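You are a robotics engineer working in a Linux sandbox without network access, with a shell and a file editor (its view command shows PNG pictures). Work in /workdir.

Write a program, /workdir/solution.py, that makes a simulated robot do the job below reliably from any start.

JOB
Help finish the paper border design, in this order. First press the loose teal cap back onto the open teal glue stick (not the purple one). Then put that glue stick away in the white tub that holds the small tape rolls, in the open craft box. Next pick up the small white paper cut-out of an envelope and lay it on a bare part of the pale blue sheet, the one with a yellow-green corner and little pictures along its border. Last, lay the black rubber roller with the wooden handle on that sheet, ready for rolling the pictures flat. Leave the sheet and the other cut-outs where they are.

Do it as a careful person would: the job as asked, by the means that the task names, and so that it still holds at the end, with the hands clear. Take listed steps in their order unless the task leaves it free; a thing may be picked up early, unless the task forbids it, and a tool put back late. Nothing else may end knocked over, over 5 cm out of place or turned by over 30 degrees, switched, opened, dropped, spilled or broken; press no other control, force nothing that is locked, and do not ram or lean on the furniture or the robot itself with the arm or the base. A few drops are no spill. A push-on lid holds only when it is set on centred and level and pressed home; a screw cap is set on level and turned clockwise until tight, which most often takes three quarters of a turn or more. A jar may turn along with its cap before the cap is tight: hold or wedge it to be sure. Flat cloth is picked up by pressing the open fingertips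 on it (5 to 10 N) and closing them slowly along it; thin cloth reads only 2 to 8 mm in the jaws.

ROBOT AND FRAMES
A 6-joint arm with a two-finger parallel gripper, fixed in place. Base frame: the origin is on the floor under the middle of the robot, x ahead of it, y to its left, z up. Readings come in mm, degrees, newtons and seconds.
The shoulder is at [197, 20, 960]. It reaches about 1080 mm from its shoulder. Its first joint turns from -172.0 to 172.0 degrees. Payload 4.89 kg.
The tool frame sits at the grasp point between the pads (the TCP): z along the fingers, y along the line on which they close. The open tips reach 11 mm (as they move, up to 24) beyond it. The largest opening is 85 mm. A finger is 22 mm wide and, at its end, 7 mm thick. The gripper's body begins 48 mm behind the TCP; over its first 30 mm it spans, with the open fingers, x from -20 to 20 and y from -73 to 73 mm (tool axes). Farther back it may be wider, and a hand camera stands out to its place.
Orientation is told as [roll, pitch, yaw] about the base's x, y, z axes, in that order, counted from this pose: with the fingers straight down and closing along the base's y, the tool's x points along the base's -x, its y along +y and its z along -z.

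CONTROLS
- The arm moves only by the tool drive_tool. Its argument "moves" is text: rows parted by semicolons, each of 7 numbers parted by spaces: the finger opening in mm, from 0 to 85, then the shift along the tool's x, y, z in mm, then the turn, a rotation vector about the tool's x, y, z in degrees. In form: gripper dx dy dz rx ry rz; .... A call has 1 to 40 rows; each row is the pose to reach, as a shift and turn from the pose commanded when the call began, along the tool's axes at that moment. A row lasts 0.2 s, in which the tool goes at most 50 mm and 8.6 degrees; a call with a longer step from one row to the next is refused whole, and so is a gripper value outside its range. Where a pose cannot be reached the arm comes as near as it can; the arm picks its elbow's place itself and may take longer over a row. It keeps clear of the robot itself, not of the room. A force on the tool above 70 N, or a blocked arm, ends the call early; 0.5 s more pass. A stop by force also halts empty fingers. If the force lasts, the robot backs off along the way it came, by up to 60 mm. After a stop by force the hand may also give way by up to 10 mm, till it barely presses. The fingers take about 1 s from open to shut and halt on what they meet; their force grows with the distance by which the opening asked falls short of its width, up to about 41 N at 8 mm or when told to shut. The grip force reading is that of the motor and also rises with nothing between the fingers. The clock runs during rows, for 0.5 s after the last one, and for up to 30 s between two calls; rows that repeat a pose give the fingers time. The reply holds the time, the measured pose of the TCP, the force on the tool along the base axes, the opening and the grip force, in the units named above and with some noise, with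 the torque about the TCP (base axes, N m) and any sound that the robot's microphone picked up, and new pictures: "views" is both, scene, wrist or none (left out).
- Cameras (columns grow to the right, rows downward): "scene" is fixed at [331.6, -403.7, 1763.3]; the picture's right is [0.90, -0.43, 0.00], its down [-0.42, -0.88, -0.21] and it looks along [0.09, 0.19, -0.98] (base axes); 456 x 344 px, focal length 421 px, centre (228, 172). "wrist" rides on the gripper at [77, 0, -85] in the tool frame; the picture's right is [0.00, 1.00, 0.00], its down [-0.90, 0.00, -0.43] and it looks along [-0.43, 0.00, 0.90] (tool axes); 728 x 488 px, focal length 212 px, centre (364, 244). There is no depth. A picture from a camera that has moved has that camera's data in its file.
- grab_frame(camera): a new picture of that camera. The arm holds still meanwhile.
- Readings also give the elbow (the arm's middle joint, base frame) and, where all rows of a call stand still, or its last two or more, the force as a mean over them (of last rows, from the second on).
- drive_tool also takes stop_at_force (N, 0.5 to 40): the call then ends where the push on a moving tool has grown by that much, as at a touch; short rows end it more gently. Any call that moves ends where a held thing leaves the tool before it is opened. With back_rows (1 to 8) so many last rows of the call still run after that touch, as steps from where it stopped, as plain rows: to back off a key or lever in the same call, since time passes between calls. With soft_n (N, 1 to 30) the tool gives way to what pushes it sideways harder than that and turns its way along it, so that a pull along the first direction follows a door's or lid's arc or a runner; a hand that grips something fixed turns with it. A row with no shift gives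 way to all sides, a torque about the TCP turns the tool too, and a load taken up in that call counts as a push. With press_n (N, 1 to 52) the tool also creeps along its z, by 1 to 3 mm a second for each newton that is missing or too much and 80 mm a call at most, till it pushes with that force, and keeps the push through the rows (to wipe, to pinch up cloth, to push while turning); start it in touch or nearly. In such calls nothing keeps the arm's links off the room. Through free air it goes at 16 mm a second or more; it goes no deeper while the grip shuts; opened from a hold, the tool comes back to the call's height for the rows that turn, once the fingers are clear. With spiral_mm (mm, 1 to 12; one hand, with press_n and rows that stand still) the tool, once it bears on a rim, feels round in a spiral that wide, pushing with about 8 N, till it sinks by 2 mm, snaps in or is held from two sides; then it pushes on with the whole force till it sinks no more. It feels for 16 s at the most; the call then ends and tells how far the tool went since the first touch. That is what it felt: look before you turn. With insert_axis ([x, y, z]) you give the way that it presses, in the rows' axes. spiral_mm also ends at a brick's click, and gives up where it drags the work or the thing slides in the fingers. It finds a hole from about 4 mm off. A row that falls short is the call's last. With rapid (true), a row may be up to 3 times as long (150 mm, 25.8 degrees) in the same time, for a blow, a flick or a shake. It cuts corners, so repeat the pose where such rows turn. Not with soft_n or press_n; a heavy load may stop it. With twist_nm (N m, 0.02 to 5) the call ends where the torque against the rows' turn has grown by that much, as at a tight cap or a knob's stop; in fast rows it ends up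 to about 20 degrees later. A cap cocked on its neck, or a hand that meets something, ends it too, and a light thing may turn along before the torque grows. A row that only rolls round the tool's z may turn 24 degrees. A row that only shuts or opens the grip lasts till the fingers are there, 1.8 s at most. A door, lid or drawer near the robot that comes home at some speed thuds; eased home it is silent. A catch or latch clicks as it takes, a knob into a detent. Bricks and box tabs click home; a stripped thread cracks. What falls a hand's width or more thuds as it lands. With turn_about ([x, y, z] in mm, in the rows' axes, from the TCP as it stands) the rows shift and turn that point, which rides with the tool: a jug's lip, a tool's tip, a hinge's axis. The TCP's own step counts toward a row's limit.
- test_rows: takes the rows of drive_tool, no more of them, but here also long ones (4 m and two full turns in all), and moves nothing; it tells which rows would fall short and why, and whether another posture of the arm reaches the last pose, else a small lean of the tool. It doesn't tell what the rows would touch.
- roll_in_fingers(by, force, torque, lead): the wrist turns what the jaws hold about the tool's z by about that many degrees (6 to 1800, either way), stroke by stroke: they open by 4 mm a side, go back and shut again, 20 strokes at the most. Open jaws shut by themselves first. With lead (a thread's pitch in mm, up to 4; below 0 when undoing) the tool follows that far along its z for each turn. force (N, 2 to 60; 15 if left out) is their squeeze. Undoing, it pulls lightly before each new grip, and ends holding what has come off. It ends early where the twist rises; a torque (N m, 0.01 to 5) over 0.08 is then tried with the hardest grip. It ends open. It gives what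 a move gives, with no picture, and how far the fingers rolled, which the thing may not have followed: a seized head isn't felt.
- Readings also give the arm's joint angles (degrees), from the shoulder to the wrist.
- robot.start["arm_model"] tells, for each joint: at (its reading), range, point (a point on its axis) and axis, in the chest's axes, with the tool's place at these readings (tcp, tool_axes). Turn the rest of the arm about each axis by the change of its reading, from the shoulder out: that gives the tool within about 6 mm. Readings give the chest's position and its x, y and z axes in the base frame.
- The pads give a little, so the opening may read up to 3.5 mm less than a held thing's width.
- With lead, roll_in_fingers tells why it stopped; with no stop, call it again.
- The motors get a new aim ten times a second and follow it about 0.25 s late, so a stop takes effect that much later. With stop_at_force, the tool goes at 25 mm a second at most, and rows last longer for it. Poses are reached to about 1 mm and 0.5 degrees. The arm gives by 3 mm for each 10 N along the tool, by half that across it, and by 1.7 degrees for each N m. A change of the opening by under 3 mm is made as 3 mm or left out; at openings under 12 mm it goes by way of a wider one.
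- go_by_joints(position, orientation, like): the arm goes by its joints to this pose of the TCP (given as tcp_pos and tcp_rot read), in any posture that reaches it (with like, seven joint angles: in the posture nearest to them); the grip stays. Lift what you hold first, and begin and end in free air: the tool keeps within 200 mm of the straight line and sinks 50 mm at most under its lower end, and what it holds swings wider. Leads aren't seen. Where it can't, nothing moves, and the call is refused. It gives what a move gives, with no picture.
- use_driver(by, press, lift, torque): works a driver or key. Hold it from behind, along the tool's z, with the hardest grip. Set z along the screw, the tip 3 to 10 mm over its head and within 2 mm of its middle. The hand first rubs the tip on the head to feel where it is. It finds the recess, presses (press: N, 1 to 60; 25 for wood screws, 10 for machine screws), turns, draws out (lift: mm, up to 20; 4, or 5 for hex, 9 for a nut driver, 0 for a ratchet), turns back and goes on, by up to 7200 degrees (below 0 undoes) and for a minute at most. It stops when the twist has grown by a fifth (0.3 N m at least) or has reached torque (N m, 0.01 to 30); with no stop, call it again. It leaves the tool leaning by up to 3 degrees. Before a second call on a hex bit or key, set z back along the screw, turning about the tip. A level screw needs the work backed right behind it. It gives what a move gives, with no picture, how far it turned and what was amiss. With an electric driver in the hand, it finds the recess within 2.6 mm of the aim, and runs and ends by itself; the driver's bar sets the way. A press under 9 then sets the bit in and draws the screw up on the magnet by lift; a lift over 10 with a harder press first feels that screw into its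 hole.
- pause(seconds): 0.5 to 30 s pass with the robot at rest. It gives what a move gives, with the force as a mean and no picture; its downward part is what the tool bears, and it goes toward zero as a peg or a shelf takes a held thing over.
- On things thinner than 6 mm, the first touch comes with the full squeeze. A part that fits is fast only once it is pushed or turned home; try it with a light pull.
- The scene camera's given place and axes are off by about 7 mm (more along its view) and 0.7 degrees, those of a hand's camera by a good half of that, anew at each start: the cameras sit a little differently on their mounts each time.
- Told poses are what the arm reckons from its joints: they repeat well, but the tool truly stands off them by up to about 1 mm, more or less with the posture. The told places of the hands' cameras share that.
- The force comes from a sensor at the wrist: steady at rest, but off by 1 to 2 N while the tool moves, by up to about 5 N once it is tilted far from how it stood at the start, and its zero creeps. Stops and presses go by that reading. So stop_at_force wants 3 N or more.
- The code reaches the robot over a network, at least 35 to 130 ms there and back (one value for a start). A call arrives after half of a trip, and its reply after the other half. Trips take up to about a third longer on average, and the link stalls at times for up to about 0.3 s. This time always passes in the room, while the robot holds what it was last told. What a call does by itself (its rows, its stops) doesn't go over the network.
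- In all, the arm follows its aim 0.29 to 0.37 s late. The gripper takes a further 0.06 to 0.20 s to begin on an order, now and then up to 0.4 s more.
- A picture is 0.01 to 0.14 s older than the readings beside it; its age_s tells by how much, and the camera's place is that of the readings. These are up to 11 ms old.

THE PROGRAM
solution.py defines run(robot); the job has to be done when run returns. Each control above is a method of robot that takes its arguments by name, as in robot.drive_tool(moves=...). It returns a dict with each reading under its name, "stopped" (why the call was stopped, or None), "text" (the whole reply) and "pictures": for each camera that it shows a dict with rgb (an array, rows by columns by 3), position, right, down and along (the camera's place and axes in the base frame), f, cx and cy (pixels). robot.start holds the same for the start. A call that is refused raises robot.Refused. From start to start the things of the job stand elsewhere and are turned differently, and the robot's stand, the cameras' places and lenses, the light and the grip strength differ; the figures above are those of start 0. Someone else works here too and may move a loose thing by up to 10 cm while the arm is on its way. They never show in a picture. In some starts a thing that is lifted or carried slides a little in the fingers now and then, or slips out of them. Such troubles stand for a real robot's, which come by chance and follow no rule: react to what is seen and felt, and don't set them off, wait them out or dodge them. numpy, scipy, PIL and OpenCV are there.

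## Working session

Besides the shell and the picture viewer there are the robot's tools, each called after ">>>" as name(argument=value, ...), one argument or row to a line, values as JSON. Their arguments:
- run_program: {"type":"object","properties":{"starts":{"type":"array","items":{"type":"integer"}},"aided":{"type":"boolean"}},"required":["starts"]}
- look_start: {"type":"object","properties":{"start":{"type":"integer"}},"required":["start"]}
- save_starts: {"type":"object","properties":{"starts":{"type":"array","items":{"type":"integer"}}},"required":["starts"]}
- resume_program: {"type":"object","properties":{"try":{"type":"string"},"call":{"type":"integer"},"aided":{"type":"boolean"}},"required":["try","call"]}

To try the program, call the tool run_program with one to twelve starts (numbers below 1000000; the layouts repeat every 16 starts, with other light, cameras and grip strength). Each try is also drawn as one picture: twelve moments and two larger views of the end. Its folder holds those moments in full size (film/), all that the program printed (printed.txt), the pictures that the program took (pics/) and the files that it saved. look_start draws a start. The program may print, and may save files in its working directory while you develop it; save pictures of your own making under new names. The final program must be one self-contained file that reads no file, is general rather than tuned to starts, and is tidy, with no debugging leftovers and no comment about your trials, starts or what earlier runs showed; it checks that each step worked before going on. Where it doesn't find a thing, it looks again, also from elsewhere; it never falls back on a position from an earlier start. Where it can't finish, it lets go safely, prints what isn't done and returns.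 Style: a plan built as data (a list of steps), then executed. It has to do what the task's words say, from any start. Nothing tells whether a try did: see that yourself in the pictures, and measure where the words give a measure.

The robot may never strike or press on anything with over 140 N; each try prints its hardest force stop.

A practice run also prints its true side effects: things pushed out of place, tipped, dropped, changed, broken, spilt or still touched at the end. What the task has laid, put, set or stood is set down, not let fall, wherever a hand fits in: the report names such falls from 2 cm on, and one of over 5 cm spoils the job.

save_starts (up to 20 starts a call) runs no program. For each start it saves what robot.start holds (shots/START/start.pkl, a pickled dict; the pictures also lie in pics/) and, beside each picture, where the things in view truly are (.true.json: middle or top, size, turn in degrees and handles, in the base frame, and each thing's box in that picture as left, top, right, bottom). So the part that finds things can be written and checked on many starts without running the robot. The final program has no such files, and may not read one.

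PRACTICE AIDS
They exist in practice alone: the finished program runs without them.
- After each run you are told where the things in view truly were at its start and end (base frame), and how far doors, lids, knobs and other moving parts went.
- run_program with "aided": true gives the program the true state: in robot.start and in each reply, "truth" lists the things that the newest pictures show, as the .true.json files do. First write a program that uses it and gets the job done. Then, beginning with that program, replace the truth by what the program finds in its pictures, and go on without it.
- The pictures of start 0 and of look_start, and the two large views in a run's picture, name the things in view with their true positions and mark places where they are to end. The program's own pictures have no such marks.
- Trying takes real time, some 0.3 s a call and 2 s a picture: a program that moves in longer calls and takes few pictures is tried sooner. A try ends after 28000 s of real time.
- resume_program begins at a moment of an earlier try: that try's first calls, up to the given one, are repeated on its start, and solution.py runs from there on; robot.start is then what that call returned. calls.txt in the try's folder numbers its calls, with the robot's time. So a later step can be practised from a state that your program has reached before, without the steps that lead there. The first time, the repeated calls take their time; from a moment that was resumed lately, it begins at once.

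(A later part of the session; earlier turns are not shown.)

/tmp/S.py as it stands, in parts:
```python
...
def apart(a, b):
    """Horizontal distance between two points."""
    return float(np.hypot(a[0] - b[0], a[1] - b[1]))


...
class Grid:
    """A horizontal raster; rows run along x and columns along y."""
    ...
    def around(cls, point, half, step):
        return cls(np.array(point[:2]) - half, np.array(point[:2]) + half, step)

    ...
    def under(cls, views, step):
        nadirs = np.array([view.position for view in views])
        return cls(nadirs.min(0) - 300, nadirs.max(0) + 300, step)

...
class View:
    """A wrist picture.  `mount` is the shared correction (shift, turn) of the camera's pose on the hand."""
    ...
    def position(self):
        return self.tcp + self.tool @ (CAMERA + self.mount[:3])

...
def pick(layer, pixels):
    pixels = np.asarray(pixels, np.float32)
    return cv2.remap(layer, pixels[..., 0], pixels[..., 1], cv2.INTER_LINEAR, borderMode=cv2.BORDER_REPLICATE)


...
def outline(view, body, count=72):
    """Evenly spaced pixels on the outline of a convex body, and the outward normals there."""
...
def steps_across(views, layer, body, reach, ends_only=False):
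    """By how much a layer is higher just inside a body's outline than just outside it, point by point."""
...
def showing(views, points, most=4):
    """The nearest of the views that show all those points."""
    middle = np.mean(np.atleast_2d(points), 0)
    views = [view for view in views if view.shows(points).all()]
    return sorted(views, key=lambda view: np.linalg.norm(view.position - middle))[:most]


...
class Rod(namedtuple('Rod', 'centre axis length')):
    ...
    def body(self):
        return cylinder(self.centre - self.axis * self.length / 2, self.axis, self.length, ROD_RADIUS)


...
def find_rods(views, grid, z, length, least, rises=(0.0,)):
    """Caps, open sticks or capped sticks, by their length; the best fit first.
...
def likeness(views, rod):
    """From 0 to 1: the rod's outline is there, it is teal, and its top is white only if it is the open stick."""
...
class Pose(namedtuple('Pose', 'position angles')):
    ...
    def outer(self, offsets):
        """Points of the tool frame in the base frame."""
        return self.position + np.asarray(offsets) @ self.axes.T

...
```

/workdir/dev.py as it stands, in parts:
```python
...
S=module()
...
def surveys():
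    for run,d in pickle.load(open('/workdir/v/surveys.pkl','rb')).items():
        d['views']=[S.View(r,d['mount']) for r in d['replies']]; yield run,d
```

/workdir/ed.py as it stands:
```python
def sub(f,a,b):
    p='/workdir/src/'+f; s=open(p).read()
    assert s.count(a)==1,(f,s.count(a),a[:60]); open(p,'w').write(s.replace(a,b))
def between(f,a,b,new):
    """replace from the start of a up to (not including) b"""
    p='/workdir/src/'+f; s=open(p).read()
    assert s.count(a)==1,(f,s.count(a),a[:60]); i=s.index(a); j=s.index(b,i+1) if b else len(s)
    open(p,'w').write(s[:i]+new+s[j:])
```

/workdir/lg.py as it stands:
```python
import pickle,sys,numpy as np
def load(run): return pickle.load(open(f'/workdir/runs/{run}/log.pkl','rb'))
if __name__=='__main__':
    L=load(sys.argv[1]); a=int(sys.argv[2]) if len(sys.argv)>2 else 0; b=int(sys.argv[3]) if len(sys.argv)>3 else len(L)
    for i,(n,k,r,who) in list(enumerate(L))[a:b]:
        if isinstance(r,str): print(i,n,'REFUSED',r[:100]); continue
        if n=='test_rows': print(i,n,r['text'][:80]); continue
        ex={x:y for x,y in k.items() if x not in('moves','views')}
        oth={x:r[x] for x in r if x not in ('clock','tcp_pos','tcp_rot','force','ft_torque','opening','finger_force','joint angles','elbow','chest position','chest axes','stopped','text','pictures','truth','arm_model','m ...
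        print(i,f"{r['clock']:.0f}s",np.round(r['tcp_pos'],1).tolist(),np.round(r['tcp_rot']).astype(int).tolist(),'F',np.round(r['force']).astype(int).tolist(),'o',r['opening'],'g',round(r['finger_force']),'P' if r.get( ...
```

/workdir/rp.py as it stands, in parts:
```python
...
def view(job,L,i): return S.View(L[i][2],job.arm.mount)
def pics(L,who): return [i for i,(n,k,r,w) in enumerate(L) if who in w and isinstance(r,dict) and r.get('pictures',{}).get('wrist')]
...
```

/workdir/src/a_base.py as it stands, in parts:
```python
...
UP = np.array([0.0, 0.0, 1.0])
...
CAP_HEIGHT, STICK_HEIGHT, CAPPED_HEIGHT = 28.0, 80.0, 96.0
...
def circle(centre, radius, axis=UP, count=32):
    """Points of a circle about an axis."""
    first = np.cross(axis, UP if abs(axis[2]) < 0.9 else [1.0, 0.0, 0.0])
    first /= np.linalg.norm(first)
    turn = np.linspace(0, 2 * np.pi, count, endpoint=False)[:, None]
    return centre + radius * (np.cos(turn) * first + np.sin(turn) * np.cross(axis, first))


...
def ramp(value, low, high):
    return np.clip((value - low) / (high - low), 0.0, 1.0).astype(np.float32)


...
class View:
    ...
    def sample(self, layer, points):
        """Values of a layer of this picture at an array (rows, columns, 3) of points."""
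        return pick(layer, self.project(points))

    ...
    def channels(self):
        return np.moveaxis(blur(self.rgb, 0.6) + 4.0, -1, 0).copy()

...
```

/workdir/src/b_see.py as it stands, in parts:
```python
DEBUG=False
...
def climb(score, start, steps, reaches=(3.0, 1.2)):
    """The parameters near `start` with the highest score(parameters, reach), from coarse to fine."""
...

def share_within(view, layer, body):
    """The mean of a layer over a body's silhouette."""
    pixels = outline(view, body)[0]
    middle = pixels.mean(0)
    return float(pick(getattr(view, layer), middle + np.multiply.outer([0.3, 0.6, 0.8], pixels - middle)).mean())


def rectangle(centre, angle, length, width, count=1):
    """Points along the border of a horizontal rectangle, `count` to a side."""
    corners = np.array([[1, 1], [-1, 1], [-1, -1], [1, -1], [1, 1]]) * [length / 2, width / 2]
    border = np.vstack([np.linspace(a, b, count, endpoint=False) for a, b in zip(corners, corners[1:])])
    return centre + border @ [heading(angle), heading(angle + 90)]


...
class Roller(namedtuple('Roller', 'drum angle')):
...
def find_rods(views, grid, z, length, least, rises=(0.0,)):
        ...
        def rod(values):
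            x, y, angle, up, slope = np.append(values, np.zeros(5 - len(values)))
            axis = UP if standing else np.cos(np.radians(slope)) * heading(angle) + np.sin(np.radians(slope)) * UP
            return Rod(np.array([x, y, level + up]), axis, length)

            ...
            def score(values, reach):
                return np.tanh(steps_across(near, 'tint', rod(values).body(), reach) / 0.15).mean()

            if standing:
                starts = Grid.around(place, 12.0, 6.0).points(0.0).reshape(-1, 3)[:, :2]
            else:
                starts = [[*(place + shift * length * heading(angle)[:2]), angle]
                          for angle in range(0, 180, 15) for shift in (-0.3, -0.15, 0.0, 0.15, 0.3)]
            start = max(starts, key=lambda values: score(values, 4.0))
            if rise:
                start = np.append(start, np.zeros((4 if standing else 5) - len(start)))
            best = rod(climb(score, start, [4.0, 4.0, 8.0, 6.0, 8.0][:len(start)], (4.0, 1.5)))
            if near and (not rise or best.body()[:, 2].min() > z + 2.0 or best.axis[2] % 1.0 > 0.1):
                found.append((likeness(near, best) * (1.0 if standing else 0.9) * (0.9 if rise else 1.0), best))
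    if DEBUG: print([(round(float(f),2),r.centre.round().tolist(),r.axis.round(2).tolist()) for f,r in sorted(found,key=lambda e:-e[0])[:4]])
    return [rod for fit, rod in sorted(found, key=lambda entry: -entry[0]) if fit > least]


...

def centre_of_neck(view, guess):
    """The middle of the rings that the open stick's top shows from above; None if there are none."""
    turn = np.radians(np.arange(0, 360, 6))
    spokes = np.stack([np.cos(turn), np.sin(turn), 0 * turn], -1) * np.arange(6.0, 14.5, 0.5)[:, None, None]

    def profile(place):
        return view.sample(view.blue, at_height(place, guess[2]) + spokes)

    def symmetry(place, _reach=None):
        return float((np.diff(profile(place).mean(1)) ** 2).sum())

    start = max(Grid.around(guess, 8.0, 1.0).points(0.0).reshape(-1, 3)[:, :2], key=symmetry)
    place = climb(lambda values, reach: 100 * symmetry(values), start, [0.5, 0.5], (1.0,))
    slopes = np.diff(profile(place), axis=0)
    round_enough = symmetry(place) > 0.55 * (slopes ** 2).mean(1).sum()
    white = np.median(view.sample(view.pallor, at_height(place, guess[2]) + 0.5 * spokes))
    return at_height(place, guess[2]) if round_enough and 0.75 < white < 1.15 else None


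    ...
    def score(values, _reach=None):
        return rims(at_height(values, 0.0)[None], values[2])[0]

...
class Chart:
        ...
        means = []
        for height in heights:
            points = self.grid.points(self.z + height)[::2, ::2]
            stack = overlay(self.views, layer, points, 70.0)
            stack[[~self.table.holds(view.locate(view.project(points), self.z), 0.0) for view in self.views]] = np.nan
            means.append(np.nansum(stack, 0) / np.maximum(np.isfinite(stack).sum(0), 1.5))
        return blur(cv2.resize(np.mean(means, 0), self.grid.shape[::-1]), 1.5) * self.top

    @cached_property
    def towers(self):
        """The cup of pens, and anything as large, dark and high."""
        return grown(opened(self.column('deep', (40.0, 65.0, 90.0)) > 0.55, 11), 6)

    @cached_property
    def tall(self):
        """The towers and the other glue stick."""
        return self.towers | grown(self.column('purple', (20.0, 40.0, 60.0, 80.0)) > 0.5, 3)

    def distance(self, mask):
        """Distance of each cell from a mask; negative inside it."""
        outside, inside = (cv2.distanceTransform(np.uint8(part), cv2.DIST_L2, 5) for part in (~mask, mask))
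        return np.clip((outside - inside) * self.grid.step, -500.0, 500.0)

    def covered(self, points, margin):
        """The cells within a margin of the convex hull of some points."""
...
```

View /workdir/v/a.png

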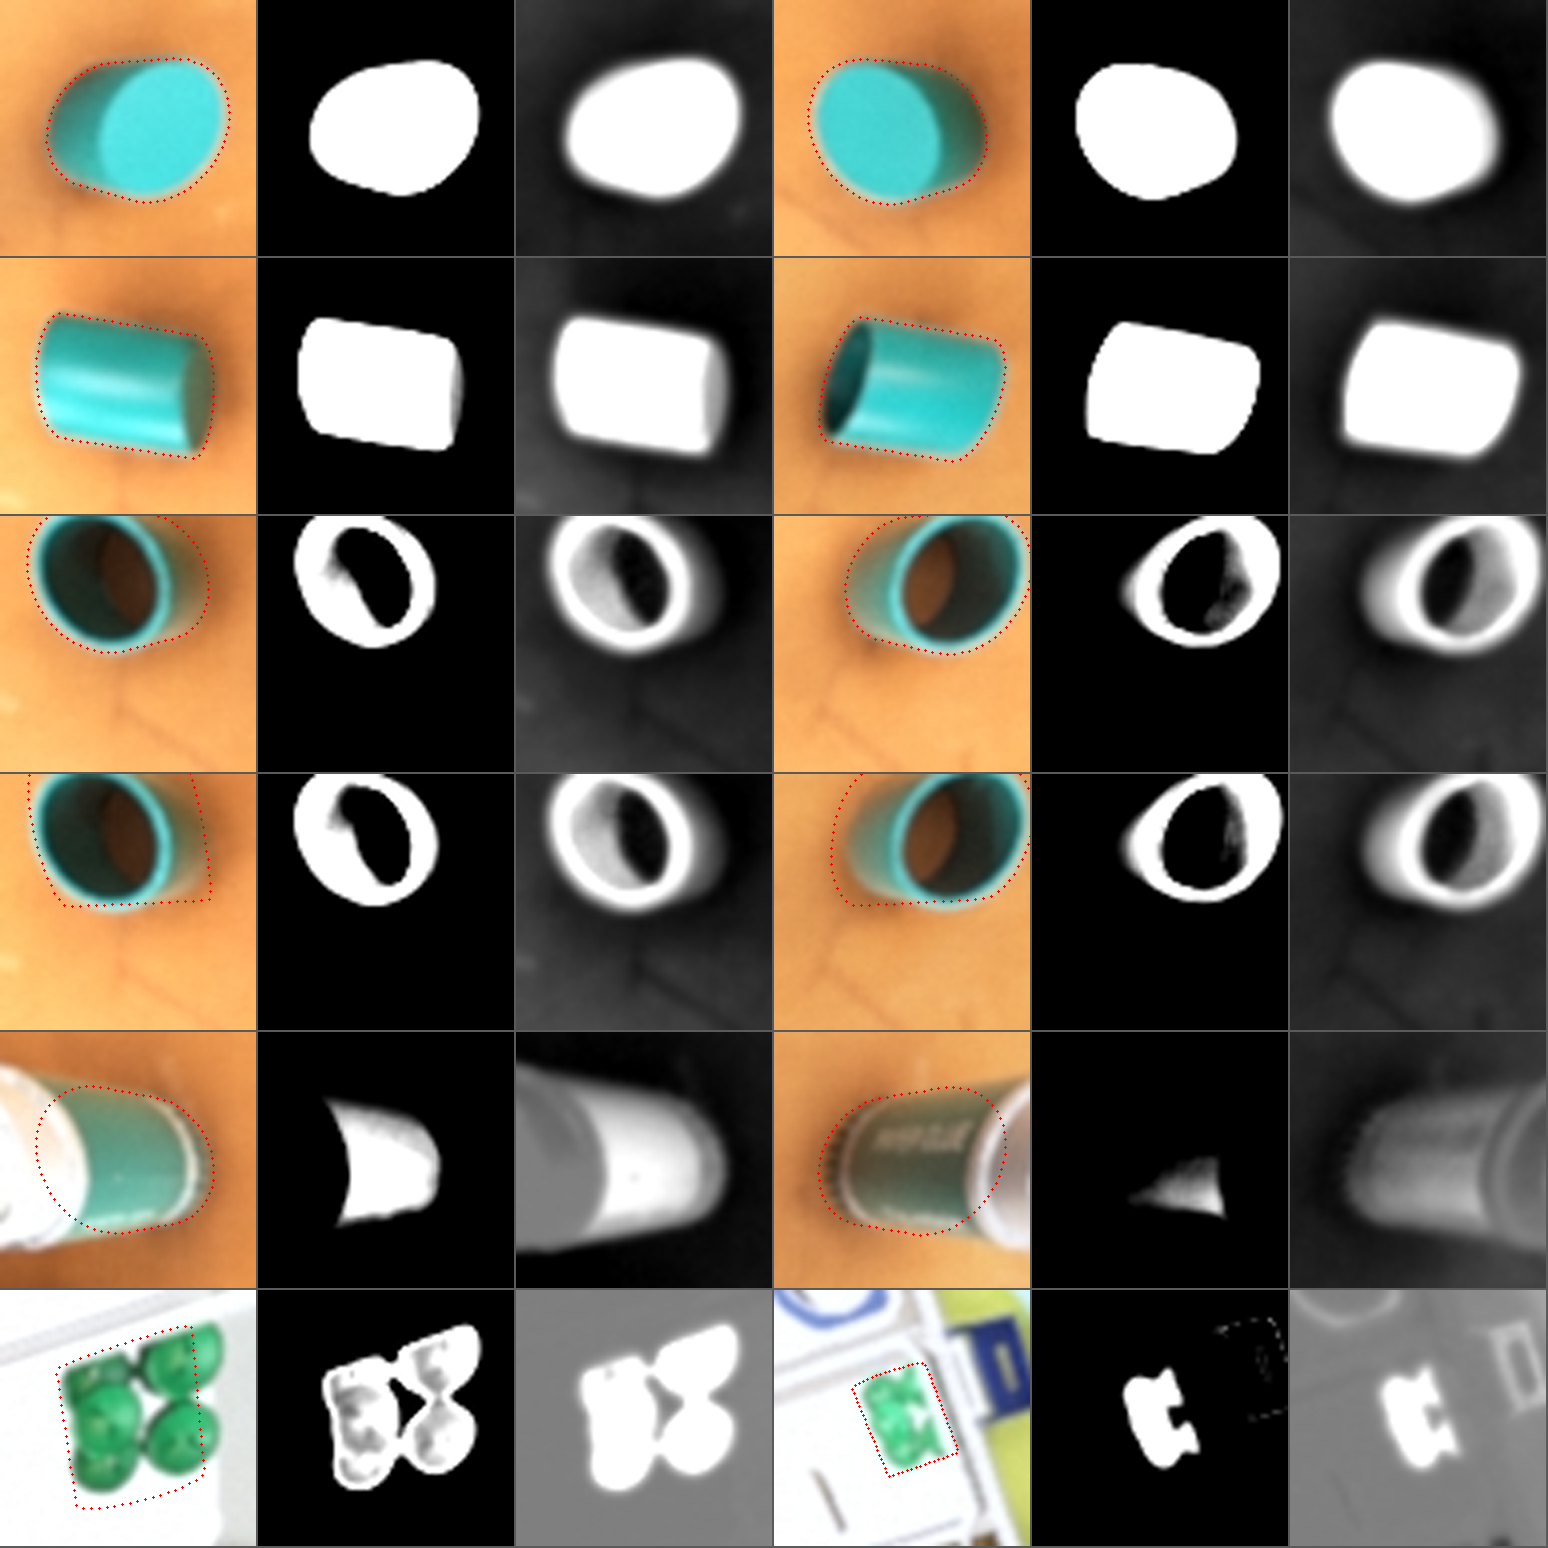

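```bash
cd /workdir && cat > t_inv3.py <<'E'
from rp import *
def hue(view,body):
    px=S.outline(view,body)[0]; m=px.mean(0); P=m+np.multiply.outer(np.linspace(.2,.95,10),px-m)
    r,g,b=(S.pick(c,P).ravel() for c in view.channels)
    k=np.argsort(r-g)[:len(r)//8]
    return round(float(np.mean((b[k]-r[k])/np.maximum(g[k]-r[k],1))),2),round(float(np.mean(b[k]/g[k])),2),int(np.mean(g[k]-r[k]))
for run,d in surveys():
    vs=d['views']; z=d['z']; g=S.Grid.under(vs,2.)
    rods=S.find_rods(vs,g,z,28.,0.05,(0.,))
    print(run)
    for k,r in enumerate(rods):
        if any(S.apart(r.centre,q.centre)<20 for q in rods[:k]): continue
        near=S.showing(vs,r.centre)
        print('   ',r.centre.round(),r.standing,round(S.likeness(near,r),2),[hue(v,r.body()) for v in near])
L=lg.load('022_start1'); mount,z=pickle.load(open('v/cal022.pkl','rb'))
V=lambda i:S.View(L[i][2],mount)
for a,p in ((14,(800,-350)),(36,(769,-368)),(49,(781,-375)),(59,(781,-375)),(61,(435,-405)),(63,(520,-110))):
    vs=[V(a),V(a+1)]; print(a)
    for r in S.find_rods(vs,S.Grid.around(np.array(p,float),170.,2.),z,28.,0.1,(0.,14.,35.))[:6]:
        print('  ',r.centre.round(),r.axis.round(2),[hue(v,r.body()) for v in vs],[round(float(np.tanh(S.steps_across(vs,l,r.body(),h)/k).mean()),2) for l,h,k in (('tint',1.5,.15),('tint',.8,.15),('unred',.8,.2),('coolness',.8,.2))])
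E
python3 t_inv3.py
```

```text
017_start1
    [ 801. -350.  763.] True 1.0 [(1.02, 1.01, 124), (1.0, 1.0, 133), (1.01, 1.01, 133), (1.01, 1.01, 165)]
    [ 436. -405.  763.] True 0.7 [(0.84, 0.92, 96), (0.92, 0.95, 108), (0.68, 0.92, 46), (-0.2, 0.76, 19)]
    [ 489. -101.  762.] False 0.38 [(0.52, 0.68, 153), (0.46, 0.68, 115), (0.53, 0.72, 143), (0.59, 0.75, 153)]
    [716. -13. 762.] False 0.31 [(-110.21, 0.49, -70), (0.67, 0.89, 41), (1.58, 1.32, 32), (-56.14, 0.63, -37)]
    [ 538. -453.  762.] False 0.16 [(0.65, 0.87, 44), (0.64, 0.87, 47), (0.65, 0.9, 50), (0.68, 0.9, 53)]
    [767.  76. 762.] False 0.11 [(-167.76, 0.53, -91), (-164.24, 0.5, -94), (0.62, 0.85, 40), (-156.13, 0.56, -76)]
017_start2
    [ 902. -402.  764.] True 1.0 [(0.85, 0.91, 134), (0.85, 0.93, 108)]
    [ 538. -455.  764.] True 0.5 [(-2.82, 0.99, 0), (-1.67, 0.77, 12), (-1.27, 0.68, 13), (0.15, 0.71, 34)]
    [ 590. -151.  763.] False 0.52 [(0.34, 0.58, 132), (0.29, 0.6, 112), (0.31, 0.58, 110), (0.3, 0.59, 114)]
    [819. -72. 764.] True 0.33 [(-1.82, 0.39, 49), (0.17, 0.81, 25), (-74.89, 0.51, -50), (-18.16, 0.88, -11)]
017_start3
    [ 900. -300.  764.] True 1.0 [(0.97, 0.98, 144), (0.93, 0.97, 63), (0.97, 0.98, 176)]
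    [ 535. -355.  764.] True 0.67 [(0.92, 0.95, 113), (0.97, 0.98, 132), (0.85, 0.96, 63), (-0.28, 0.72, 23)]
    [590. -49. 762.] False 0.38 [(0.51, 0.74, 121), (0.47, 0.66, 131), (0.51, 0.66, 166), (0.62, 0.81, 121)]
    [ 640. -401.  764.] True 0.19 [(0.62, 0.86, 49), (0.61, 0.87, 52), (0.6, 0.88, 49), (0.56, 0.89, 55)]
017_start4
    [ 902. -351.  763.] True 0.88 [(0.93, 0.96, 147), (1.15, 1.0, 23), (0.96, 0.97, 182)]
    [ 536. -405.  763.] True 0.76 [(0.84, 0.91, 131), (0.87, 0.9, 140), (0.77, 0.9, 85), (-0.51, 0.72, 15)]
    [832. -29. 763.] True 0.23 [(-141.14, 0.55, -65), (0.53, 0.8, 40), (-143.24, 0.52, -69), (-117.41, 0.53, -59)]
    [590. -99. 762.] False 0.22 [(0.42, 0.64, 135), (0.41, 0.65, 121), (0.43, 0.61, 152), (0.43, 0.68, 121)]
    [532. -63. 762.] False 0.2 [(1.22, 1.05, 43), (1.21, 1.05, 38)]
    [ 638. -453.  762.] False 0.16 [(0.38, 0.82, 46), (0.42, 0.8, 43), (0.38, 0.82, 43), (0.4, 0.83, 51)]
017_start5
    [ 800. -300.  764.] True 1.0 [(0.87, 0.92, 127), (0.85, 0.93, 99), (0.89, 0.92, 145), (0.9, 0.92, 145)]
    [ 435. -356.  764.] True 0.72 [(0.7, 0.81, 106), (0.74, 0.82, 130), (-1.41, 0.68, 12), (0.71, 0.83, 108)]
    [490. -52. 762.] False 0.49 [(0.4, 0.66, 108), (0.42, 0.63, 117), (0.41, 0.59, 126)]
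    [ 539. -402.  764.] True 0.19 [(0.39, 0.78, 36), (0.39, 0.78, 35), (0.44, 0.81, 37), (0.46, 0.82, 42)]
017_start6
    [ 900. -351.  764.] True 1.0 [(0.97, 0.98, 150), (0.98, 0.98, 179), (0.83, 0.93, 61)]
    [ 535. -405.  764.] True 0.73 [(0.81, 0.89, 118), (0.87, 0.91, 137), (-4.19, 0.94, 2), (0.76, 0.91, 84)]
    [ 589. -102.  762.] False 0.47 [(0.52, 0.67, 156), (0.49, 0.71, 134), (0.53, 0.76, 114), (0.51, 0.68, 154)]
    [ 637. -454.  762.] False 0.18 [(0.59, 0.86, 47), (0.58, 0.87, 51), (0.56, 0.87, 52), (0.6, 0.87, 49)]
017_start7
    [ 851. -350.  764.] True 1.0 [(0.83, 0.89, 128), (0.88, 0.97, 62), (0.87, 0.9, 175)]
    [ 485. -406.  764.] True 0.77 [(0.78, 0.87, 116), (0.84, 0.88, 141), (0.55, 0.86, 64), (0.8, 0.89, 121)]
    [ 539. -101.  763.] False 0.43 [(0.3, 0.64, 117), (0.26, 0.66, 105), (0.34, 0.61, 140)]
    [ 590. -452.  764.] True 0.15 [(0.28, 0.78, 39), (0.27, 0.77, 38), (0.2, 0.79, 41), (0.2, 0.79, 42)]
017_start8
    [ 850. -351.  763.] True 1.0 [(0.84, 0.91, 114), (0.89, 0.93, 120), (0.88, 0.92, 129), (0.89, 0.92, 148)]
    [ 540. -102.  762.] False 0.69 [(0.31, 0.56, 90), (0.32, 0.55, 114), (0.33, 0.55, 94), (0.38, 0.63, 119)]
    [ 486. -403.  763.] True 0.5 [(-22.92, 0.87, -8), (-2.89, 0.65, 7), (0.11, 0.79, 26), (0.15, 0.7, 34)]
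    [ 473. -436.  762.] False 0.5 [(7.14, 1.13, -19), (-1.0, 1.4, -42), (-1.74, 1.0, -1), (0.24, 0.71, 38)]
    [765.  -7. 762.] False 0.34 [(-19.67, 0.43, 5), (0.22, 0.78, 31), (-42.01, 0.55, -27), (1.33, 1.25, 43)]
    [ 590. -453.  762.] False 0.17 [(0.28, 0.78, 39), (0.24, 0.8, 37), (0.24, 0.8, 37), (0.3, 0.79, 37)]
016_start0
    [ 850. -300.  764.] True 1.0 [(0.88, 0.94, 94), (0.92, 0.94, 156), (0.91, 0.95, 117)]
    [ 485. -355.  764.] True 0.68 [(0.58, 0.81, 54), (0.74, 0.85, 65), (-9.09, 0.98, -3), (-1.03, 0.71, 13)]
    [540. -50. 762.] False 0.46 [(0.47, 0.64, 148), (0.4, 0.65, 122), (0.44, 0.71, 122), (0.5, 0.72, 125)]
    [ 590. -401.  764.] True 0.21 [(0.4, 0.8, 39), (0.42, 0.8, 37), (0.32, 0.83, 40), (0.39, 0.83, 43)]
016_start2
    [ 901. -402.  764.] True 1.0 [(0.86, 0.92, 136), (0.85, 0.93, 108)]
    [ 538. -456.  764.] True 0.51 [(-5.7, 0.98, -1), (-1.55, 0.76, 13), (-1.22, 0.68, 13), (0.19, 0.71, 36)]
    [ 590. -151.  763.] False 0.47 [(0.33, 0.57, 132), (0.27, 0.6, 106), (0.31, 0.58, 112), (0.29, 0.59, 112)]
    [820. -72. 764.] True 0.34 [(-1.94, 0.38, 48), (0.16, 0.81, 25), (-83.54, 0.5, -56), (-18.29, 0.87, -11)]
019_start6
    [ 900. -351.  764.] True 1.0 [(0.97, 0.98, 150), (0.97, 0.98, 179), (0.83, 0.93, 63)]
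    [ 535. -406.  764.] True 0.72 [(0.83, 0.9, 123), (0.87, 0.91, 137), (-3.41, 0.94, 2), (0.73, 0.9, 79)]
    [ 589. -101.  762.] False 0.45 [(0.51, 0.66, 154), (0.47, 0.69, 130), (0.54, 0.77, 114), (0.51, 0.68, 152)]
    [ 637. -454.  762.] False 0.17 [(0.58, 0.85, 46), (0.57, 0.86, 50), (0.57, 0.87, 52), (0.59, 0.87, 50)]
14
   [ 801. -350.  763.] [0. 0. 1.] [(1.0, 1.0, 149), (0.98, 0.99, 142)] [0.91, 0.74, 0.67, 0.64]
   [ 801. -350.  762.] [0.39 0.92 0.  ] [(1.0, 1.0, 148), (0.98, 0.99, 142)] [0.58, 0.37, 0.44, 0.38]
   [ 801. -349.  760.] [0.39 0.9  0.18] [(1.0, 1.0, 148), (0.98, 0.99, 142)] [0.6, 0.43, 0.51, 0.46]
   [ 801. -349.  760.] [0.39 0.91 0.17] [(1.0, 1.0, 148), (0.98, 0.99, 142)] [0.6, 0.42, 0.51, 0.46]
   [ 801. -349.  760.] [0.4  0.9  0.17] [(1.0, 1.0, 148), (0.98, 0.99, 142)] [0.6, 0.43, 0.51, 0.46]
36
   [ 770. -367.  762.] [0.58 0.81 0.  ] [(0.99, 1.0, 154), (0.99, 0.99, 160)] [0.89, 0.73, 0.75, 0.68]
   [ 769. -367.  763.] [0. 0. 1.] [(0.99, 1.0, 154), (0.99, 0.99, 161)] [0.67, 0.44, 0.55, 0.62]
   [ 770. -367.  763.] [ 0.59  0.81 -0.01] [(0.99, 1.0, 154), (0.99, 0.99, 160)] [0.91, 0.74, 0.7, 0.65]
   [ 770. -367.  763.] [ 0.59  0.81 -0.01] [(0.99, 1.0, 154), (0.99, 0.99, 160)] [0.91, 0.74, 0.71, 0.66]
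   [ 759. -384.  800.] [ 0.42  0.78 -0.46] [(-124.89, 0.61, -40), (0.99, 0.99, 155)] [0.18, 0.13, 0.16, 0.13]
   [ 778. -349.  804.] [0.53 0.63 0.57] [(0.99, 1.0, 152), (-133.99, 0.61, -59)] [0.18, 0.13, 0.15, 0.13]
49
   [ 770. -367.  765.] [0. 0. 1.] [(0.89, 0.96, 65), (0.9, 0.96, 71)] [0.77, 0.58, 0.5, 0.5]
   [ 771. -366.  763.] [0.44 0.87 0.23] [(0.89, 0.96, 66), (0.89, 0.96, 71)] [0.52, 0.35, 0.45, 0.37]
   [ 770. -367.  762.] [0.47 0.89 0.  ] [(0.9, 0.96, 66), (0.9, 0.96, 72)] [0.49, 0.32, 0.48, 0.37]
   [ 770. -367.  763.] [0. 0. 1.] [(0.89, 0.96, 65), (0.9, 0.96, 71)] [0.72, 0.53, 0.59, 0.53]
   [ 770. -367.  763.] [0. 0. 1.] [(0.88, 0.96, 65), (0.9, 0.96, 71)] [0.72, 0.53, 0.59, 0.53]
59
   [ 770. -368.  764.] [ 0.42  0.88 -0.21] [(0.9, 0.96, 71), (0.89, 0.96, 65)] [0.5, 0.33, 0.44, 0.35]
   [ 770. -367.  765.] [0. 0. 1.] [(0.9, 0.96, 71), (0.89, 0.96, 63)] [0.77, 0.58, 0.49, 0.5]
   [ 770. -367.  762.] [0.43 0.9  0.  ] [(0.89, 0.96, 72), (0.89, 0.96, 65)] [0.49, 0.32, 0.48, 0.37]
   [ 770. -367.  763.] [0. 0. 1.] [(0.89, 0.96, 71), (0.88, 0.95, 64)] [0.71, 0.51, 0.59, 0.52]
   [ 770. -367.  763.] [0. 0. 1.] [(0.89, 0.96, 71), (0.88, 0.95, 65)] [0.71, 0.51, 0.59, 0.52]
61
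   [ 436. -405.  763.] [0. 0. 1.] [(0.75, 0.9, 75), (-0.43, 0.85, 12)] [0.42, 0.27, 0.22, 0.21]
   [ 436. -405.  767.] [0. 0. 1.] [(0.75, 0.9, 75), (-0.36, 0.85, 12)] [0.44, 0.29, 0.22, 0.23]
   [ 435. -404.  762.] [-0.31  0.95  0.  ] [(0.74, 0.9, 74), (-0.71, 0.85, 10)] [0.25, 0.16, 0.12, 0.13]
   [ 539. -453.  762.] [-0.14  0.99  0.  ] [(0.63, 0.87, 49), (0.67, 0.9, 53)] [0.27, 0.17, 0.2, 0.14]
   [ 437. -405.  775.] [ 0.95  0.29 -0.05] [(0.75, 0.9, 74), (-0.37, 0.85, 12)] [0.31, 0.2, 0.15, 0.16]
63
   [ 490. -102.  762.] [1.   0.09 0.  ] [(0.46, 0.63, 122), (0.52, 0.73, 129)] [0.26, 0.16, 0.31, 0.2]
   [ 488. -103.  770.] [-0.06  0.93  0.36] [(0.46, 0.63, 122), (0.51, 0.72, 127)] [0.21, 0.13, 0.41, 0.22]
   [ 488. -100.  763.] [0. 0. 1.] [(0.46, 0.63, 123), (0.52, 0.73, 128)] [0.2, 0.11, 0.43, 0.24]
   [491. -91. 792.] [0. 0. 1.] [(0.51, 0.72, 91), (0.52, 0.73, 126)] [0.12, 0.07, 0.26, 0.15]
```

```bash
cd /workdir && cat > /tmp/e1.py <<'E'
from ed import *
sub('a_base.py','''    @cached_property
    def white(self):''','''    @cached_property
    def aqua(self):
        """The cap's own hue, as against leaf green and against blue."""
        red, green, blue = self.channels
        hue = (blue - red) / np.maximum(green - red, 1.0)
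        return ramp(self.coolness, 0.08, 0.16) * ramp(hue, 0.66, 0.78) * ramp(hue, 1.3, 1.15)

    @cached_property
    def white(self):''')
between('b_see.py','def share_within(','def rectangle(','''def silhouette(view, body):
    """Pixels spread over a body's silhouette."""
    pixels = outline(view, body)[0]
    middle = pixels.mean(0)
    return middle + np.multiply.outer(np.linspace(0.25, 0.88, 8), pixels - middle)


def share_within(view, layer, body):
    return float(pick(getattr(view, layer), silhouette(view, body)).mean())


''')
between('b_see.py','''            best = rod(climb(score, start, [4.0''','def centre_of_neck(','''            values = climb(score, start, [4.0, 4.0, 8.0, 6.0, 8.0][:len(start)], (4.0, 1.5))
            best = rod(values)
            if near and (not rise or best.body()[:, 2].min() > z + 4.0 or best.axis[2] % 1.0 > 0.15):
                fit = likeness(near, best)
                found.append((fit * (1.0 + score(values, 1.5)) * (0.95 if rise else 1.0), fit, best))
    if DEBUG: print([(round(float(m),2),round(float(f),2),r.centre.round().tolist(),r.axis.round(2).tolist()) for m,f,r in sorted(found,key=lambda e:-e[0])[:4]])
    return [rod for _, fit, rod in sorted(found, key=lambda entry: -entry[0]) if fit > least]


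def likeness(views, rod):
    """From 0 to 1: the rod's outline is there, it is teal, and its top is white only if it is the open stick."""
    body = rod.body()

    def most(layer):
        return max(share_within(view, layer, body) for view in views)

    fit = ramp(steps_across(views, 'tint', body, 1.5), 0.02, 0.07).mean()
    if rod.length == CAP_HEIGHT:
        return float(fit * ramp(most('deep'), 0.3, 0.7) * ramp(most('aqua'), 0.05, 0.2))
    if rod.standing:
        top = circle(rod.centre + rod.length / 2 * UP, 5.0)[None]
        if rod.length == STICK_HEIGHT:
            fit *= np.median([view.sample(view.white, top).mean() for view in views]) ** 2
        else:
            fit *= max(view.sample(view.teal, top).mean() for view in views)
    return float(fit * ramp(most('teal'), 0.03, 0.15))


def turned_right_way(views, rod):
    """The rod with its axis toward the end that belongs on top: the stick's white neck, or the cap's closed end."""
    def neck(axis):
        return sum(view.sample(view.white, circle(rod.centre + (rod.length / 2 - 8.0) * axis, 4.0, axis)[None]).mean()
                   for view in views)

    def closed(axis):
        end = rod.centre + rod.length / 2 * axis
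        facing = [axis @ (view.position - end) / np.linalg.norm(view.position - end) for view in views]
        view = views[np.argmax(facing)]
        green = view.channels[1]
        share = np.median(view.sample(green, circle(end, 7.0, axis)[None]))
        return share / np.percentile(pick(green, silhouette(view, rod.body())), 90) if max(facing) > 0.15 else 0.45

    if rod.length == CAPPED_HEIGHT or rod.length == STICK_HEIGHT and rod.standing:
        return rod
    if DEBUG: print('   ends',[round(float((closed if rod.length == CAP_HEIGHT else neck)(a)),2) for a in (rod.axis,-rod.axis)])
    return rod._replace(axis=max((rod.axis, -rod.axis), key=closed if rod.length == CAP_HEIGHT else neck))


''')
E
cat ed.py; python3 /tmp/e1.py 2>&1 || (cp /tmp/e1.py e1.py && python3 e1.py; rm e1.py)
cat > t_inv2.py <<'E'
from rp import *
L=lg.load('022_start1'); mount,z=pickle.load(open('v/cal022.pkl','rb'))
V=lambda i:S.View(L[i][2],mount)
S.DEBUG=True
for a,p in ((14,(800,-350)),(36,(769,-368)),(49,(781,-375)),(59,(781,-375)),(61,(435,-405)),(63,(520,-110))):
    vs=[V(a),V(a+1)]; print(a); t=time.time()
    r=S.find_rods(vs,S.Grid.around(np.array(p,float),170.,2.),z,28.,0.35,(0.,14.,35.))
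    if r: print(S.turned_right_way(vs,r[0]),[round(S.share_within(v,'aqua',r[0].body()),2) for v in vs],time.time()-t)
vs=[V(i) for i in range(51,59)]
S.find_rods(vs,S.Grid.under(vs,2.),z,28.,0.15,(0.,35.))
for run,d in surveys():
    vs=d['views']; z=d['z']; g=S.Grid.under(vs,2.); print(run)
    S.find_rods(vs,g,z,28.,0.05,(0.,)); S.find_rods(vs,g,z,80.,0.05,(0.,))
E
python3 t_inv2.py
```

```text
def sub(f,a,b):
    p='/workdir/src/'+f; s=open(p).read()
    assert s.count(a)==1,(f,s.count(a),a[:60]); open(p,'w').write(s.replace(a,b))
def between(f,a,b,new):
    """replace from the start of a up to (not including) b"""
    p='/workdir/src/'+f; s=open(p).read()
    assert s.count(a)==1,(f,s.count(a),a[:60]); i=s.index(a); j=s.index(b,i+1) if b else len(s)
    open(p,'w').write(s[:i]+new+s[j:])
14
[(1.91, 1.0, [801.0, -350.0, 763.0], [0.0, 0.0, 1.0]), (1.22, 0.77, [801.0, -350.0, 762.0], [0.39, 0.92, 0.0]), (1.14, 0.75, [801.0, -349.0, 760.0], [0.39, 0.9, 0.18]), (1.14, 0.75, [801.0, -349.0, 760.0], [0.39, 0.91, 0.17])]
   ends [1.0, 0.45]
Rod(centre=array([ 800.56999934, -349.63501346,  762.9       ]), axis=array([0., 0., 1.]), length=28.0) [0.96, 0.86] 0.6590771675109863
36
[(1.89, 1.0, [770.0, -367.0, 762.0], [0.58, 0.81, 0.0]), (1.81, 1.0, [770.0, -367.0, 763.0], [0.59, 0.81, -0.01]), (1.81, 1.0, [770.0, -367.0, 763.0], [0.59, 0.81, -0.01]), (1.42, 0.85, [769.0, -367.0, 763.0], [0.0, 0.0, 1.0])]
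   ends [0.45, 0.35]
Rod(centre=array([ 769.6520556, -367.2676609,  761.6      ]), axis=array([0.58405915, 0.8117111 , 0.        ]), length=28.0) [0.9, 0.97] 0.8165223598480225
49
[(1.59, 0.93, [770.0, -367.0, 763.0], [0.0, 0.0, 1.0]), (1.59, 0.93, [770.0, -367.0, 763.0], [0.0, 0.0, 1.0]), (1.0, 0.69, [771.0, -366.0, 763.0], [0.44, 0.87, 0.23]), (0.96, 0.65, [770.0, -367.0, 762.0], [0.47, 0.89, 0.0])]
   ends [0.29, 0.45]
Rod(centre=array([ 770.15741324, -366.96261764,  762.9       ]), axis=array([-0., -0., -1.]), length=28.0) [0.23, 0.26] 0.5474627017974854
59
[(1.6, 0.94, [770.0, -367.0, 763.0], [0.0, 0.0, 1.0]), (1.6, 0.94, [770.0, -367.0, 763.0], [0.0, 0.0, 1.0]), (0.99, 0.7, [770.0, -368.0, 764.0], [0.42, 0.88, -0.21]), (0.97, 0.65, [770.0, -367.0, 762.0], [0.43, 0.9, 0.0])]
   ends [0.28, 0.45]
Rod(centre=array([ 770.27056194, -367.06570302,  762.9       ]), axis=array([-0., -0., -1.]), length=28.0) [0.23, 0.26] 0.7673351764678955
61
[(0.75, 0.55, [436.0, -405.0, 767.0], [0.0, 0.0, 1.0]), (0.74, 0.52, [436.0, -405.0, 763.0], [0.0, 0.0, 1.0]), (0.38, 0.31, [437.0, -405.0, 775.0], [0.95, 0.29, -0.05]), (0.34, 0.27, [435.0, -404.0, 762.0], [-0.31, 0.95, 0.0])]
   ends [0.76, 0.45]
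Rod(centre=array([ 436.32568226, -405.12315988,  767.05713775]), axis=array([0., 0., 1.]), length=28.0) [0.18, 0.0] 1.1054203510284424
63
[(0.0, 0.0, [488.0, -100.0, 763.0], [0.0, 0.0, 1.0]), (0.0, 0.0, [490.0, -102.0, 762.0], [1.0, 0.09, 0.0]), (0.0, 0.0, [491.0, -91.0, 792.0], [0.0, 0.0, 1.0]), (0.0, 0.0, [488.0, -103.0, 770.0], [-0.06, 0.93, 0.36])]
[(1.26, 0.81, [771.0, -369.0, 763.0], [0.0, 0.0, 1.0]), (1.01, 0.69, [436.0, -409.0, 763.0], [0.0, 0.0, 1.0]), (0.99, 0.68, [435.0, -411.0, 762.0], [0.27, 0.96, 0.0]), (0.94, 0.66, [772.0, -370.0, 762.0], [0.29, 0.96, 0.0])]
017_start1
[(1.87, 1.0, [801.0, -350.0, 763.0], [0.0, 0.0, 1.0]), (1.4, 0.85, [802.0, -350.0, 762.0], [-0.09, 1.0, 0.0]), (1.06, 0.7, [436.0, -405.0, 763.0], [0.0, 0.0, 1.0]), (0.7, 0.51, [434.0, -403.0, 762.0], [-0.81, 0.59, 0.0])]
[(1.57, 0.95, [436.0, -405.0, 789.0], [0.0, 0.0, 1.0]), (0.48, 0.37, [814.0, -326.0, 762.0], [0.43, 0.9, 0.0]), (0.4, 0.33, [413.0, -385.0, 762.0], [-0.76, 0.65, 0.0]), (0.25, 0.22, [693.0, -18.0, 762.0], [0.89, 0.45, 0.0])]
017_start2
[(1.86, 1.0, [902.0, -402.0, 764.0], [0.0, 0.0, 1.0]), (1.5, 0.88, [902.0, -403.0, 763.0], [-0.26, 0.97, 0.0]), (0.21, 0.19, [775.0, 6.0, 763.0], [-0.96, 0.28, 0.0]), (0.2, 0.17, [779.0, 7.0, 764.0], [0.0, 0.0, 1.0])]
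[(0.98, 0.69, [536.0, -456.0, 790.0], [0.0, 0.0, 1.0]), (0.46, 0.36, [918.0, -426.0, 763.0], [-0.51, 0.86, 0.0]), (0.42, 0.36, [592.0, -178.0, 763.0], [-0.06, 1.0, 0.0]), (0.35, 0.3, [535.0, -464.0, 763.0], [0.17, 0.99, 0.0])]
017_start3
[(1.86, 1.0, [900.0, -300.0, 764.0], [0.0, 0.0, 1.0]), (1.27, 0.79, [901.0, -301.0, 762.0], [-0.26, 0.96, 0.0]), (1.02, 0.67, [535.0, -355.0, 764.0], [0.0, 0.0, 1.0]), (0.7, 0.51, [533.0, -353.0, 762.0], [-0.82, 0.57, 0.0])]
[(1.06, 0.69, [535.0, -355.0, 790.0], [0.0, 0.0, 1.0]), (0.42, 0.33, [913.0, -275.0, 762.0], [0.45, 0.89, 0.0]), (0.41, 0.34, [537.0, -385.0, 762.0], [0.02, 1.0, 0.0]), (0.39, 0.31, [513.0, -337.0, 762.0], [-0.76, 0.64, 0.0])]
017_start4
[(1.47, 0.88, [902.0, -351.0, 763.0], [0.0, 0.0, 1.0]), (1.22, 0.76, [536.0, -405.0, 763.0], [0.0, 0.0, 1.0]), (1.08, 0.73, [904.0, -351.0, 762.0], [0.16, 0.99, 0.0]), (0.75, 0.53, [533.0, -406.0, 762.0], [-1.0, -0.04, 0.0])]
[(1.49, 0.88, [536.0, -405.0, 789.0], [0.0, 0.0, 1.0]), (0.49, 0.39, [537.0, -435.0, 762.0], [0.04, 1.0, 0.0]), (0.43, 0.34, [914.0, -326.0, 762.0], [0.43, 0.9, 0.0]), (0.29, 0.26, [805.0, -26.0, 762.0], [-0.99, 0.13, 0.0])]
017_start5
[(1.92, 1.0, [800.0, -300.0, 764.0], [0.0, 0.0, 1.0]), (1.51, 0.87, [801.0, -300.0, 762.0], [0.71, 0.7, 0.0]), (1.5, 0.87, [801.0, -300.0, 762.0], [0.72, 0.7, 0.0]), (1.12, 0.72, [435.0, -356.0, 764.0], [0.0, 0.0, 1.0])]
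[(1.39, 0.85, [435.0, -356.0, 790.0], [0.0, 0.0, 1.0]), (0.57, 0.42, [820.0, -282.0, 762.0], [0.72, 0.69, 0.0]), (0.57, 0.42, [820.0, -282.0, 762.0], [0.72, 0.69, 0.0]), (0.43, 0.35, [436.0, -384.0, 762.0], [0.04, 1.0, 0.0])]
017_start6
[(1.8, 1.0, [900.0, -351.0, 764.0], [0.0, 0.0, 1.0]), (1.38, 0.86, [901.0, -351.0, 762.0], [-0.41, 0.91, 0.0]), (1.16, 0.73, [535.0, -405.0, 764.0], [0.0, 0.0, 1.0]), (1.16, 0.73, [535.0, -405.0, 764.0], [0.0, 0.0, 1.0])]
[(1.52, 0.9, [535.0, -405.0, 790.0], [0.0, 0.0, 1.0]), (0.46, 0.36, [913.0, -326.0, 762.0], [0.42, 0.91, 0.0]), (0.37, 0.3, [508.0, -395.0, 762.0], [-0.94, 0.34, 0.0]), (0.34, 0.28, [509.0, -419.0, 762.0], [0.89, 0.46, 0.0])]
017_start7
[(1.91, 1.0, [851.0, -350.0, 764.0], [0.0, 0.0, 1.0]), (1.45, 0.86, [851.0, -351.0, 763.0], [-0.1, 1.0, 0.0]), (1.29, 0.77, [485.0, -406.0, 764.0], [0.0, 0.0, 1.0]), (0.74, 0.52, [487.0, -403.0, 763.0], [-0.2, 0.98, 0.0])]
[(1.56, 0.9, [485.0, -405.0, 790.0], [0.0, 0.0, 1.0]), (0.51, 0.39, [863.0, -327.0, 763.0], [0.43, 0.9, 0.0]), (0.42, 0.34, [486.0, -376.0, 763.0], [-0.05, 1.0, 0.0]), (0.41, 0.33, [463.0, -386.0, 763.0], [-0.75, 0.66, 0.0])]
017_start8
[(1.92, 1.0, [850.0, -351.0, 763.0], [0.0, 0.0, 1.0]), (1.49, 0.88, [850.0, -351.0, 762.0], [-0.43, 0.9, 0.0]), (0.01, 0.01, [775.0, -6.0, 763.0], [0.0, 0.0, 1.0]), (0.0, 0.0, [539.0, -100.0, 763.0], [0.0, 0.0, 1.0])]
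[(1.35, 0.86, [485.0, -405.0, 789.0], [0.0, 0.0, 1.0]), (0.56, 0.44, [484.0, -409.0, 762.0], [0.4, 0.92, 0.0]), (0.56, 0.43, [484.0, -410.0, 762.0], [0.4, 0.92, 0.0]), (0.49, 0.37, [864.0, -374.0, 762.0], [-0.53, 0.85, 0.0])]
016_start0
[(1.91, 1.0, [850.0, -300.0, 764.0], [0.0, 0.0, 1.0]), (1.4, 0.84, [851.0, -301.0, 762.0], [-0.1, 0.99, 0.0]), (1.02, 0.68, [485.0, -355.0, 764.0], [0.0, 0.0, 1.0]), (0.73, 0.53, [483.0, -353.0, 762.0], [0.82, -0.57, 0.0])]
[(1.26, 0.81, [485.0, -355.0, 790.0], [0.0, 0.0, 1.0]), (0.49, 0.38, [865.0, -277.0, 762.0], [0.5, 0.87, 0.0]), (0.4, 0.32, [461.0, -338.0, 762.0], [-0.84, 0.55, 0.0]), (0.39, 0.32, [461.0, -338.0, 762.0], [-0.83, 0.55, 0.0])]
016_start2
[(1.87, 1.0, [901.0, -402.0, 764.0], [0.0, 0.0, 1.0]), (1.52, 0.89, [902.0, -403.0, 763.0], [-0.22, 0.97, 0.0]), (0.21, 0.18, [778.0, 6.0, 764.0], [0.0, 0.0, 1.0]), (0.2, 0.18, [778.0, 7.0, 763.0], [0.32, 0.95, 0.0])]
[(0.97, 0.69, [536.0, -456.0, 790.0], [0.0, 0.0, 1.0]), (0.47, 0.36, [917.0, -427.0, 763.0], [-0.5, 0.87, 0.0]), (0.35, 0.29, [535.0, -463.0, 763.0], [0.3, 0.95, 0.0]), (0.26, 0.23, [621.0, -151.0, 763.0], [1.0, -0.08, 0.0])]
019_start6
[(1.8, 1.0, [900.0, -351.0, 764.0], [0.0, 0.0, 1.0]), (1.41, 0.88, [901.0, -352.0, 762.0], [-0.38, 0.93, 0.0]), (1.15, 0.72, [535.0, -406.0, 764.0], [0.0, 0.0, 1.0]), (1.15, 0.72, [535.0, -405.0, 764.0], [0.0, 0.0, 1.0])]
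[(1.44, 0.86, [535.0, -405.0, 790.0], [0.0, 0.0, 1.0]), (0.47, 0.36, [913.0, -326.0, 762.0], [0.42, 0.91, 0.0]), (0.37, 0.3, [508.0, -394.0, 762.0], [-0.93, 0.36, 0.0]), (0.35, 0.3, [523.0, -431.0, 762.0], [0.43, 0.9, 0.0])]
```

```bash
cd /workdir && cat > e1.py <<'E'
from ed import *
sub('b_see.py','''        share = np.median(view.sample(green, circle(end, 7.0, axis)[None]))
        return share / np.percentile(pick(green, silhouette(view, rod.body())), 90) if max(facing) > 0.15 else 0.45
''','''        darkest = np.percentile(view.sample(green, [circle(end, radius, axis) for radius in (3.0, 6.0, 9.0)]), 15)
        return darkest / np.percentile(pick(green, silhouette(view, rod.body())), 90) if max(facing) > 0.15 else 0.4
''')
E
python3 e1.py; cat > t_inv2.py <<'E'
from rp import *
L=lg.load('022_start1'); mount,z=pickle.load(open('v/cal022.pkl','rb'))
V=lambda i:S.View(L[i][2],mount)
for a,p in ((14,(800,-350)),(36,(769,-368)),(49,(781,-375)),(59,(781,-375))):
    vs=[V(a),V(a+1)]; S.DEBUG=False
    r=S.find_rods(vs,S.Grid.around(np.array(p,float),170.,2.),z,28.,0.35,(0.,14.,35.)); S.DEBUG=True
    S.turned_right_way(vs,r[0])
for run,d in surveys():
    L=lg.load(run); z=d['z']; P=pics(L,'look_about'); print(run,P)
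    for a in P[::2]:
        who=L[a][3]; vs=[S.View(L[i][2],d['mount']) for i in (a,a+1)]
        p=(vs[0].position+vs[1].position)/2
        n=28. if 'cap' in who or vs[0].position[2]-z<215 else 80. if a<20 else 96.
        S.DEBUG=False
        r=S.find_rods(vs,S.Grid.around(p,170.,2.),z,n,0.1,(0.,))
        print('  ',a,n,[(round(S.likeness(vs,q),2),q.standing) for q in r[:3]])
E
python3 t_inv2.py
```

```text
   ends [0.98, 0.4]
   ends [0.43, 0.27]
   ends [0.23, 0.4]
   ends [0.23, 0.4]
017_start1 [15, 16, 17, 18, 36, 37]
   15 80.0 [(0.9, np.True_), (0.9, np.True_), (0.41, np.False_)]
   17 28.0 [(1.0, np.True_), (0.76, np.False_)]
   36 96.0 [(0.95, np.True_), (0.95, np.True_), (0.95, np.True_)]
017_start2 [15, 16, 17, 18, 38, 39]
   15 80.0 [(0.68, np.True_), (0.4, np.False_), (0.36, np.False_)]
   17 28.0 [(1.0, np.True_), (0.6, np.False_)]
   38 96.0 [(0.8, np.True_), (0.8, np.True_), (0.8, np.True_)]
017_start3 [15, 16, 17, 18, 38, 39]
   15 80.0 [(0.84, np.True_), (0.83, np.True_), (0.43, np.False_)]
   17 28.0 [(1.0, np.True_), (0.57, np.False_)]
   38 96.0 [(0.92, np.True_), (0.92, np.True_), (0.92, np.True_)]
017_start4 [15, 16, 17, 18, 38, 39]
   15 80.0 [(0.95, np.True_), (0.95, np.True_), (0.95, np.True_)]
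   17 28.0 [(0.99, np.True_), (0.6, np.False_)]
   38 96.0 [(0.97, np.True_), (0.97, np.True_), (0.97, np.True_)]
017_start5 [15, 16, 17, 18, 31, 32, 33, 34, 35, 36, 37, 38, 39, 40, 41, 42, 44, 45, 46, 47, 49, 50, 51, 52, 54, 55, 56, 57]
   15 80.0 [(0.97, np.True_), (0.97, np.True_), (0.97, np.True_)]
   17 28.0 [(1.0, np.True_), (0.78, np.False_)]
   31 96.0 [(0.43, np.False_), (0.39, np.False_), (0.38, np.False_)]
   33 28.0 []
   35 28.0 []
   37 28.0 []
   39 28.0 [(0.67, np.False_), (0.35, np.True_), (0.37, np.True_)]
   41 28.0 [(1.0, np.False_), (1.0, np.False_), (0.54, np.True_)]
   44 96.0 [(0.41, np.False_), (0.38, np.False_), (0.37, np.False_)]
   46 28.0 [(1.0, np.False_), (1.0, np.False_), (0.54, np.True_)]
   49 96.0 [(0.43, np.False_), (0.42, np.False_), (0.38, np.False_)]
   51 28.0 [(1.0, np.False_), (0.55, np.True_)]
   54 96.0 [(0.43, np.False_), (0.39, np.False_), (0.38, np.False_)]
   56 28.0 [(1.0, np.False_), (1.0, np.False_), (0.53, np.True_)]
017_start6 [15, 16, 17, 18, 38, 39]
   15 80.0 [(0.79, np.True_), (0.79, np.True_), (0.46, np.False_)]
   17 28.0 [(1.0, np.True_), (0.53, np.False_)]
   38 96.0 [(0.9, np.True_), (0.9, np.True_), (0.9, np.True_)]
017_start7 [15, 16, 17, 18, 37, 38, 45, 46]
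   15 80.0 [(0.99, np.True_), (0.99, np.True_), (0.48, np.False_)]
   17 28.0 [(1.0, np.True_), (0.76, np.False_)]
   37 96.0 [(0.99, np.True_), (0.99, np.True_), (0.99, np.True_)]
   45 96.0 [(0.99, np.True_), (0.99, np.True_), (0.99, np.True_)]
017_start8 [14, 15, 16, 17, 36, 37]
   14 80.0 [(0.75, np.True_), (0.38, np.False_), (0.39, np.False_)]
   16 28.0 [(1.0, np.True_), (0.73, np.False_)]
   36 96.0 [(0.83, np.True_), (0.83, np.True_), (0.83, np.True_)]
016_start0 [15, 16, 17, 18, 38, 39, 74, 75, 82, 83]
   15 80.0 [(0.74, np.True_), (0.46, np.False_), (0.21, np.False_)]
   17 28.0 [(1.0, np.True_), (0.73, np.False_)]
   38 96.0 [(0.9, np.True_), (0.9, np.True_), (0.9, np.True_)]
   74 96.0 []
   82 96.0 []
016_start2 [15, 16, 17, 18, 38, 39]
   15 80.0 [(0.67, np.True_), (0.39, np.False_)]
   17 28.0 [(1.0, np.True_), (0.6, np.False_)]
   38 96.0 [(0.8, np.True_), (0.8, np.True_), (0.8, np.True_)]
019_start6 [14, 15]
   14 28.0 [(1.0, np.True_), (0.57, np.False_)]
```

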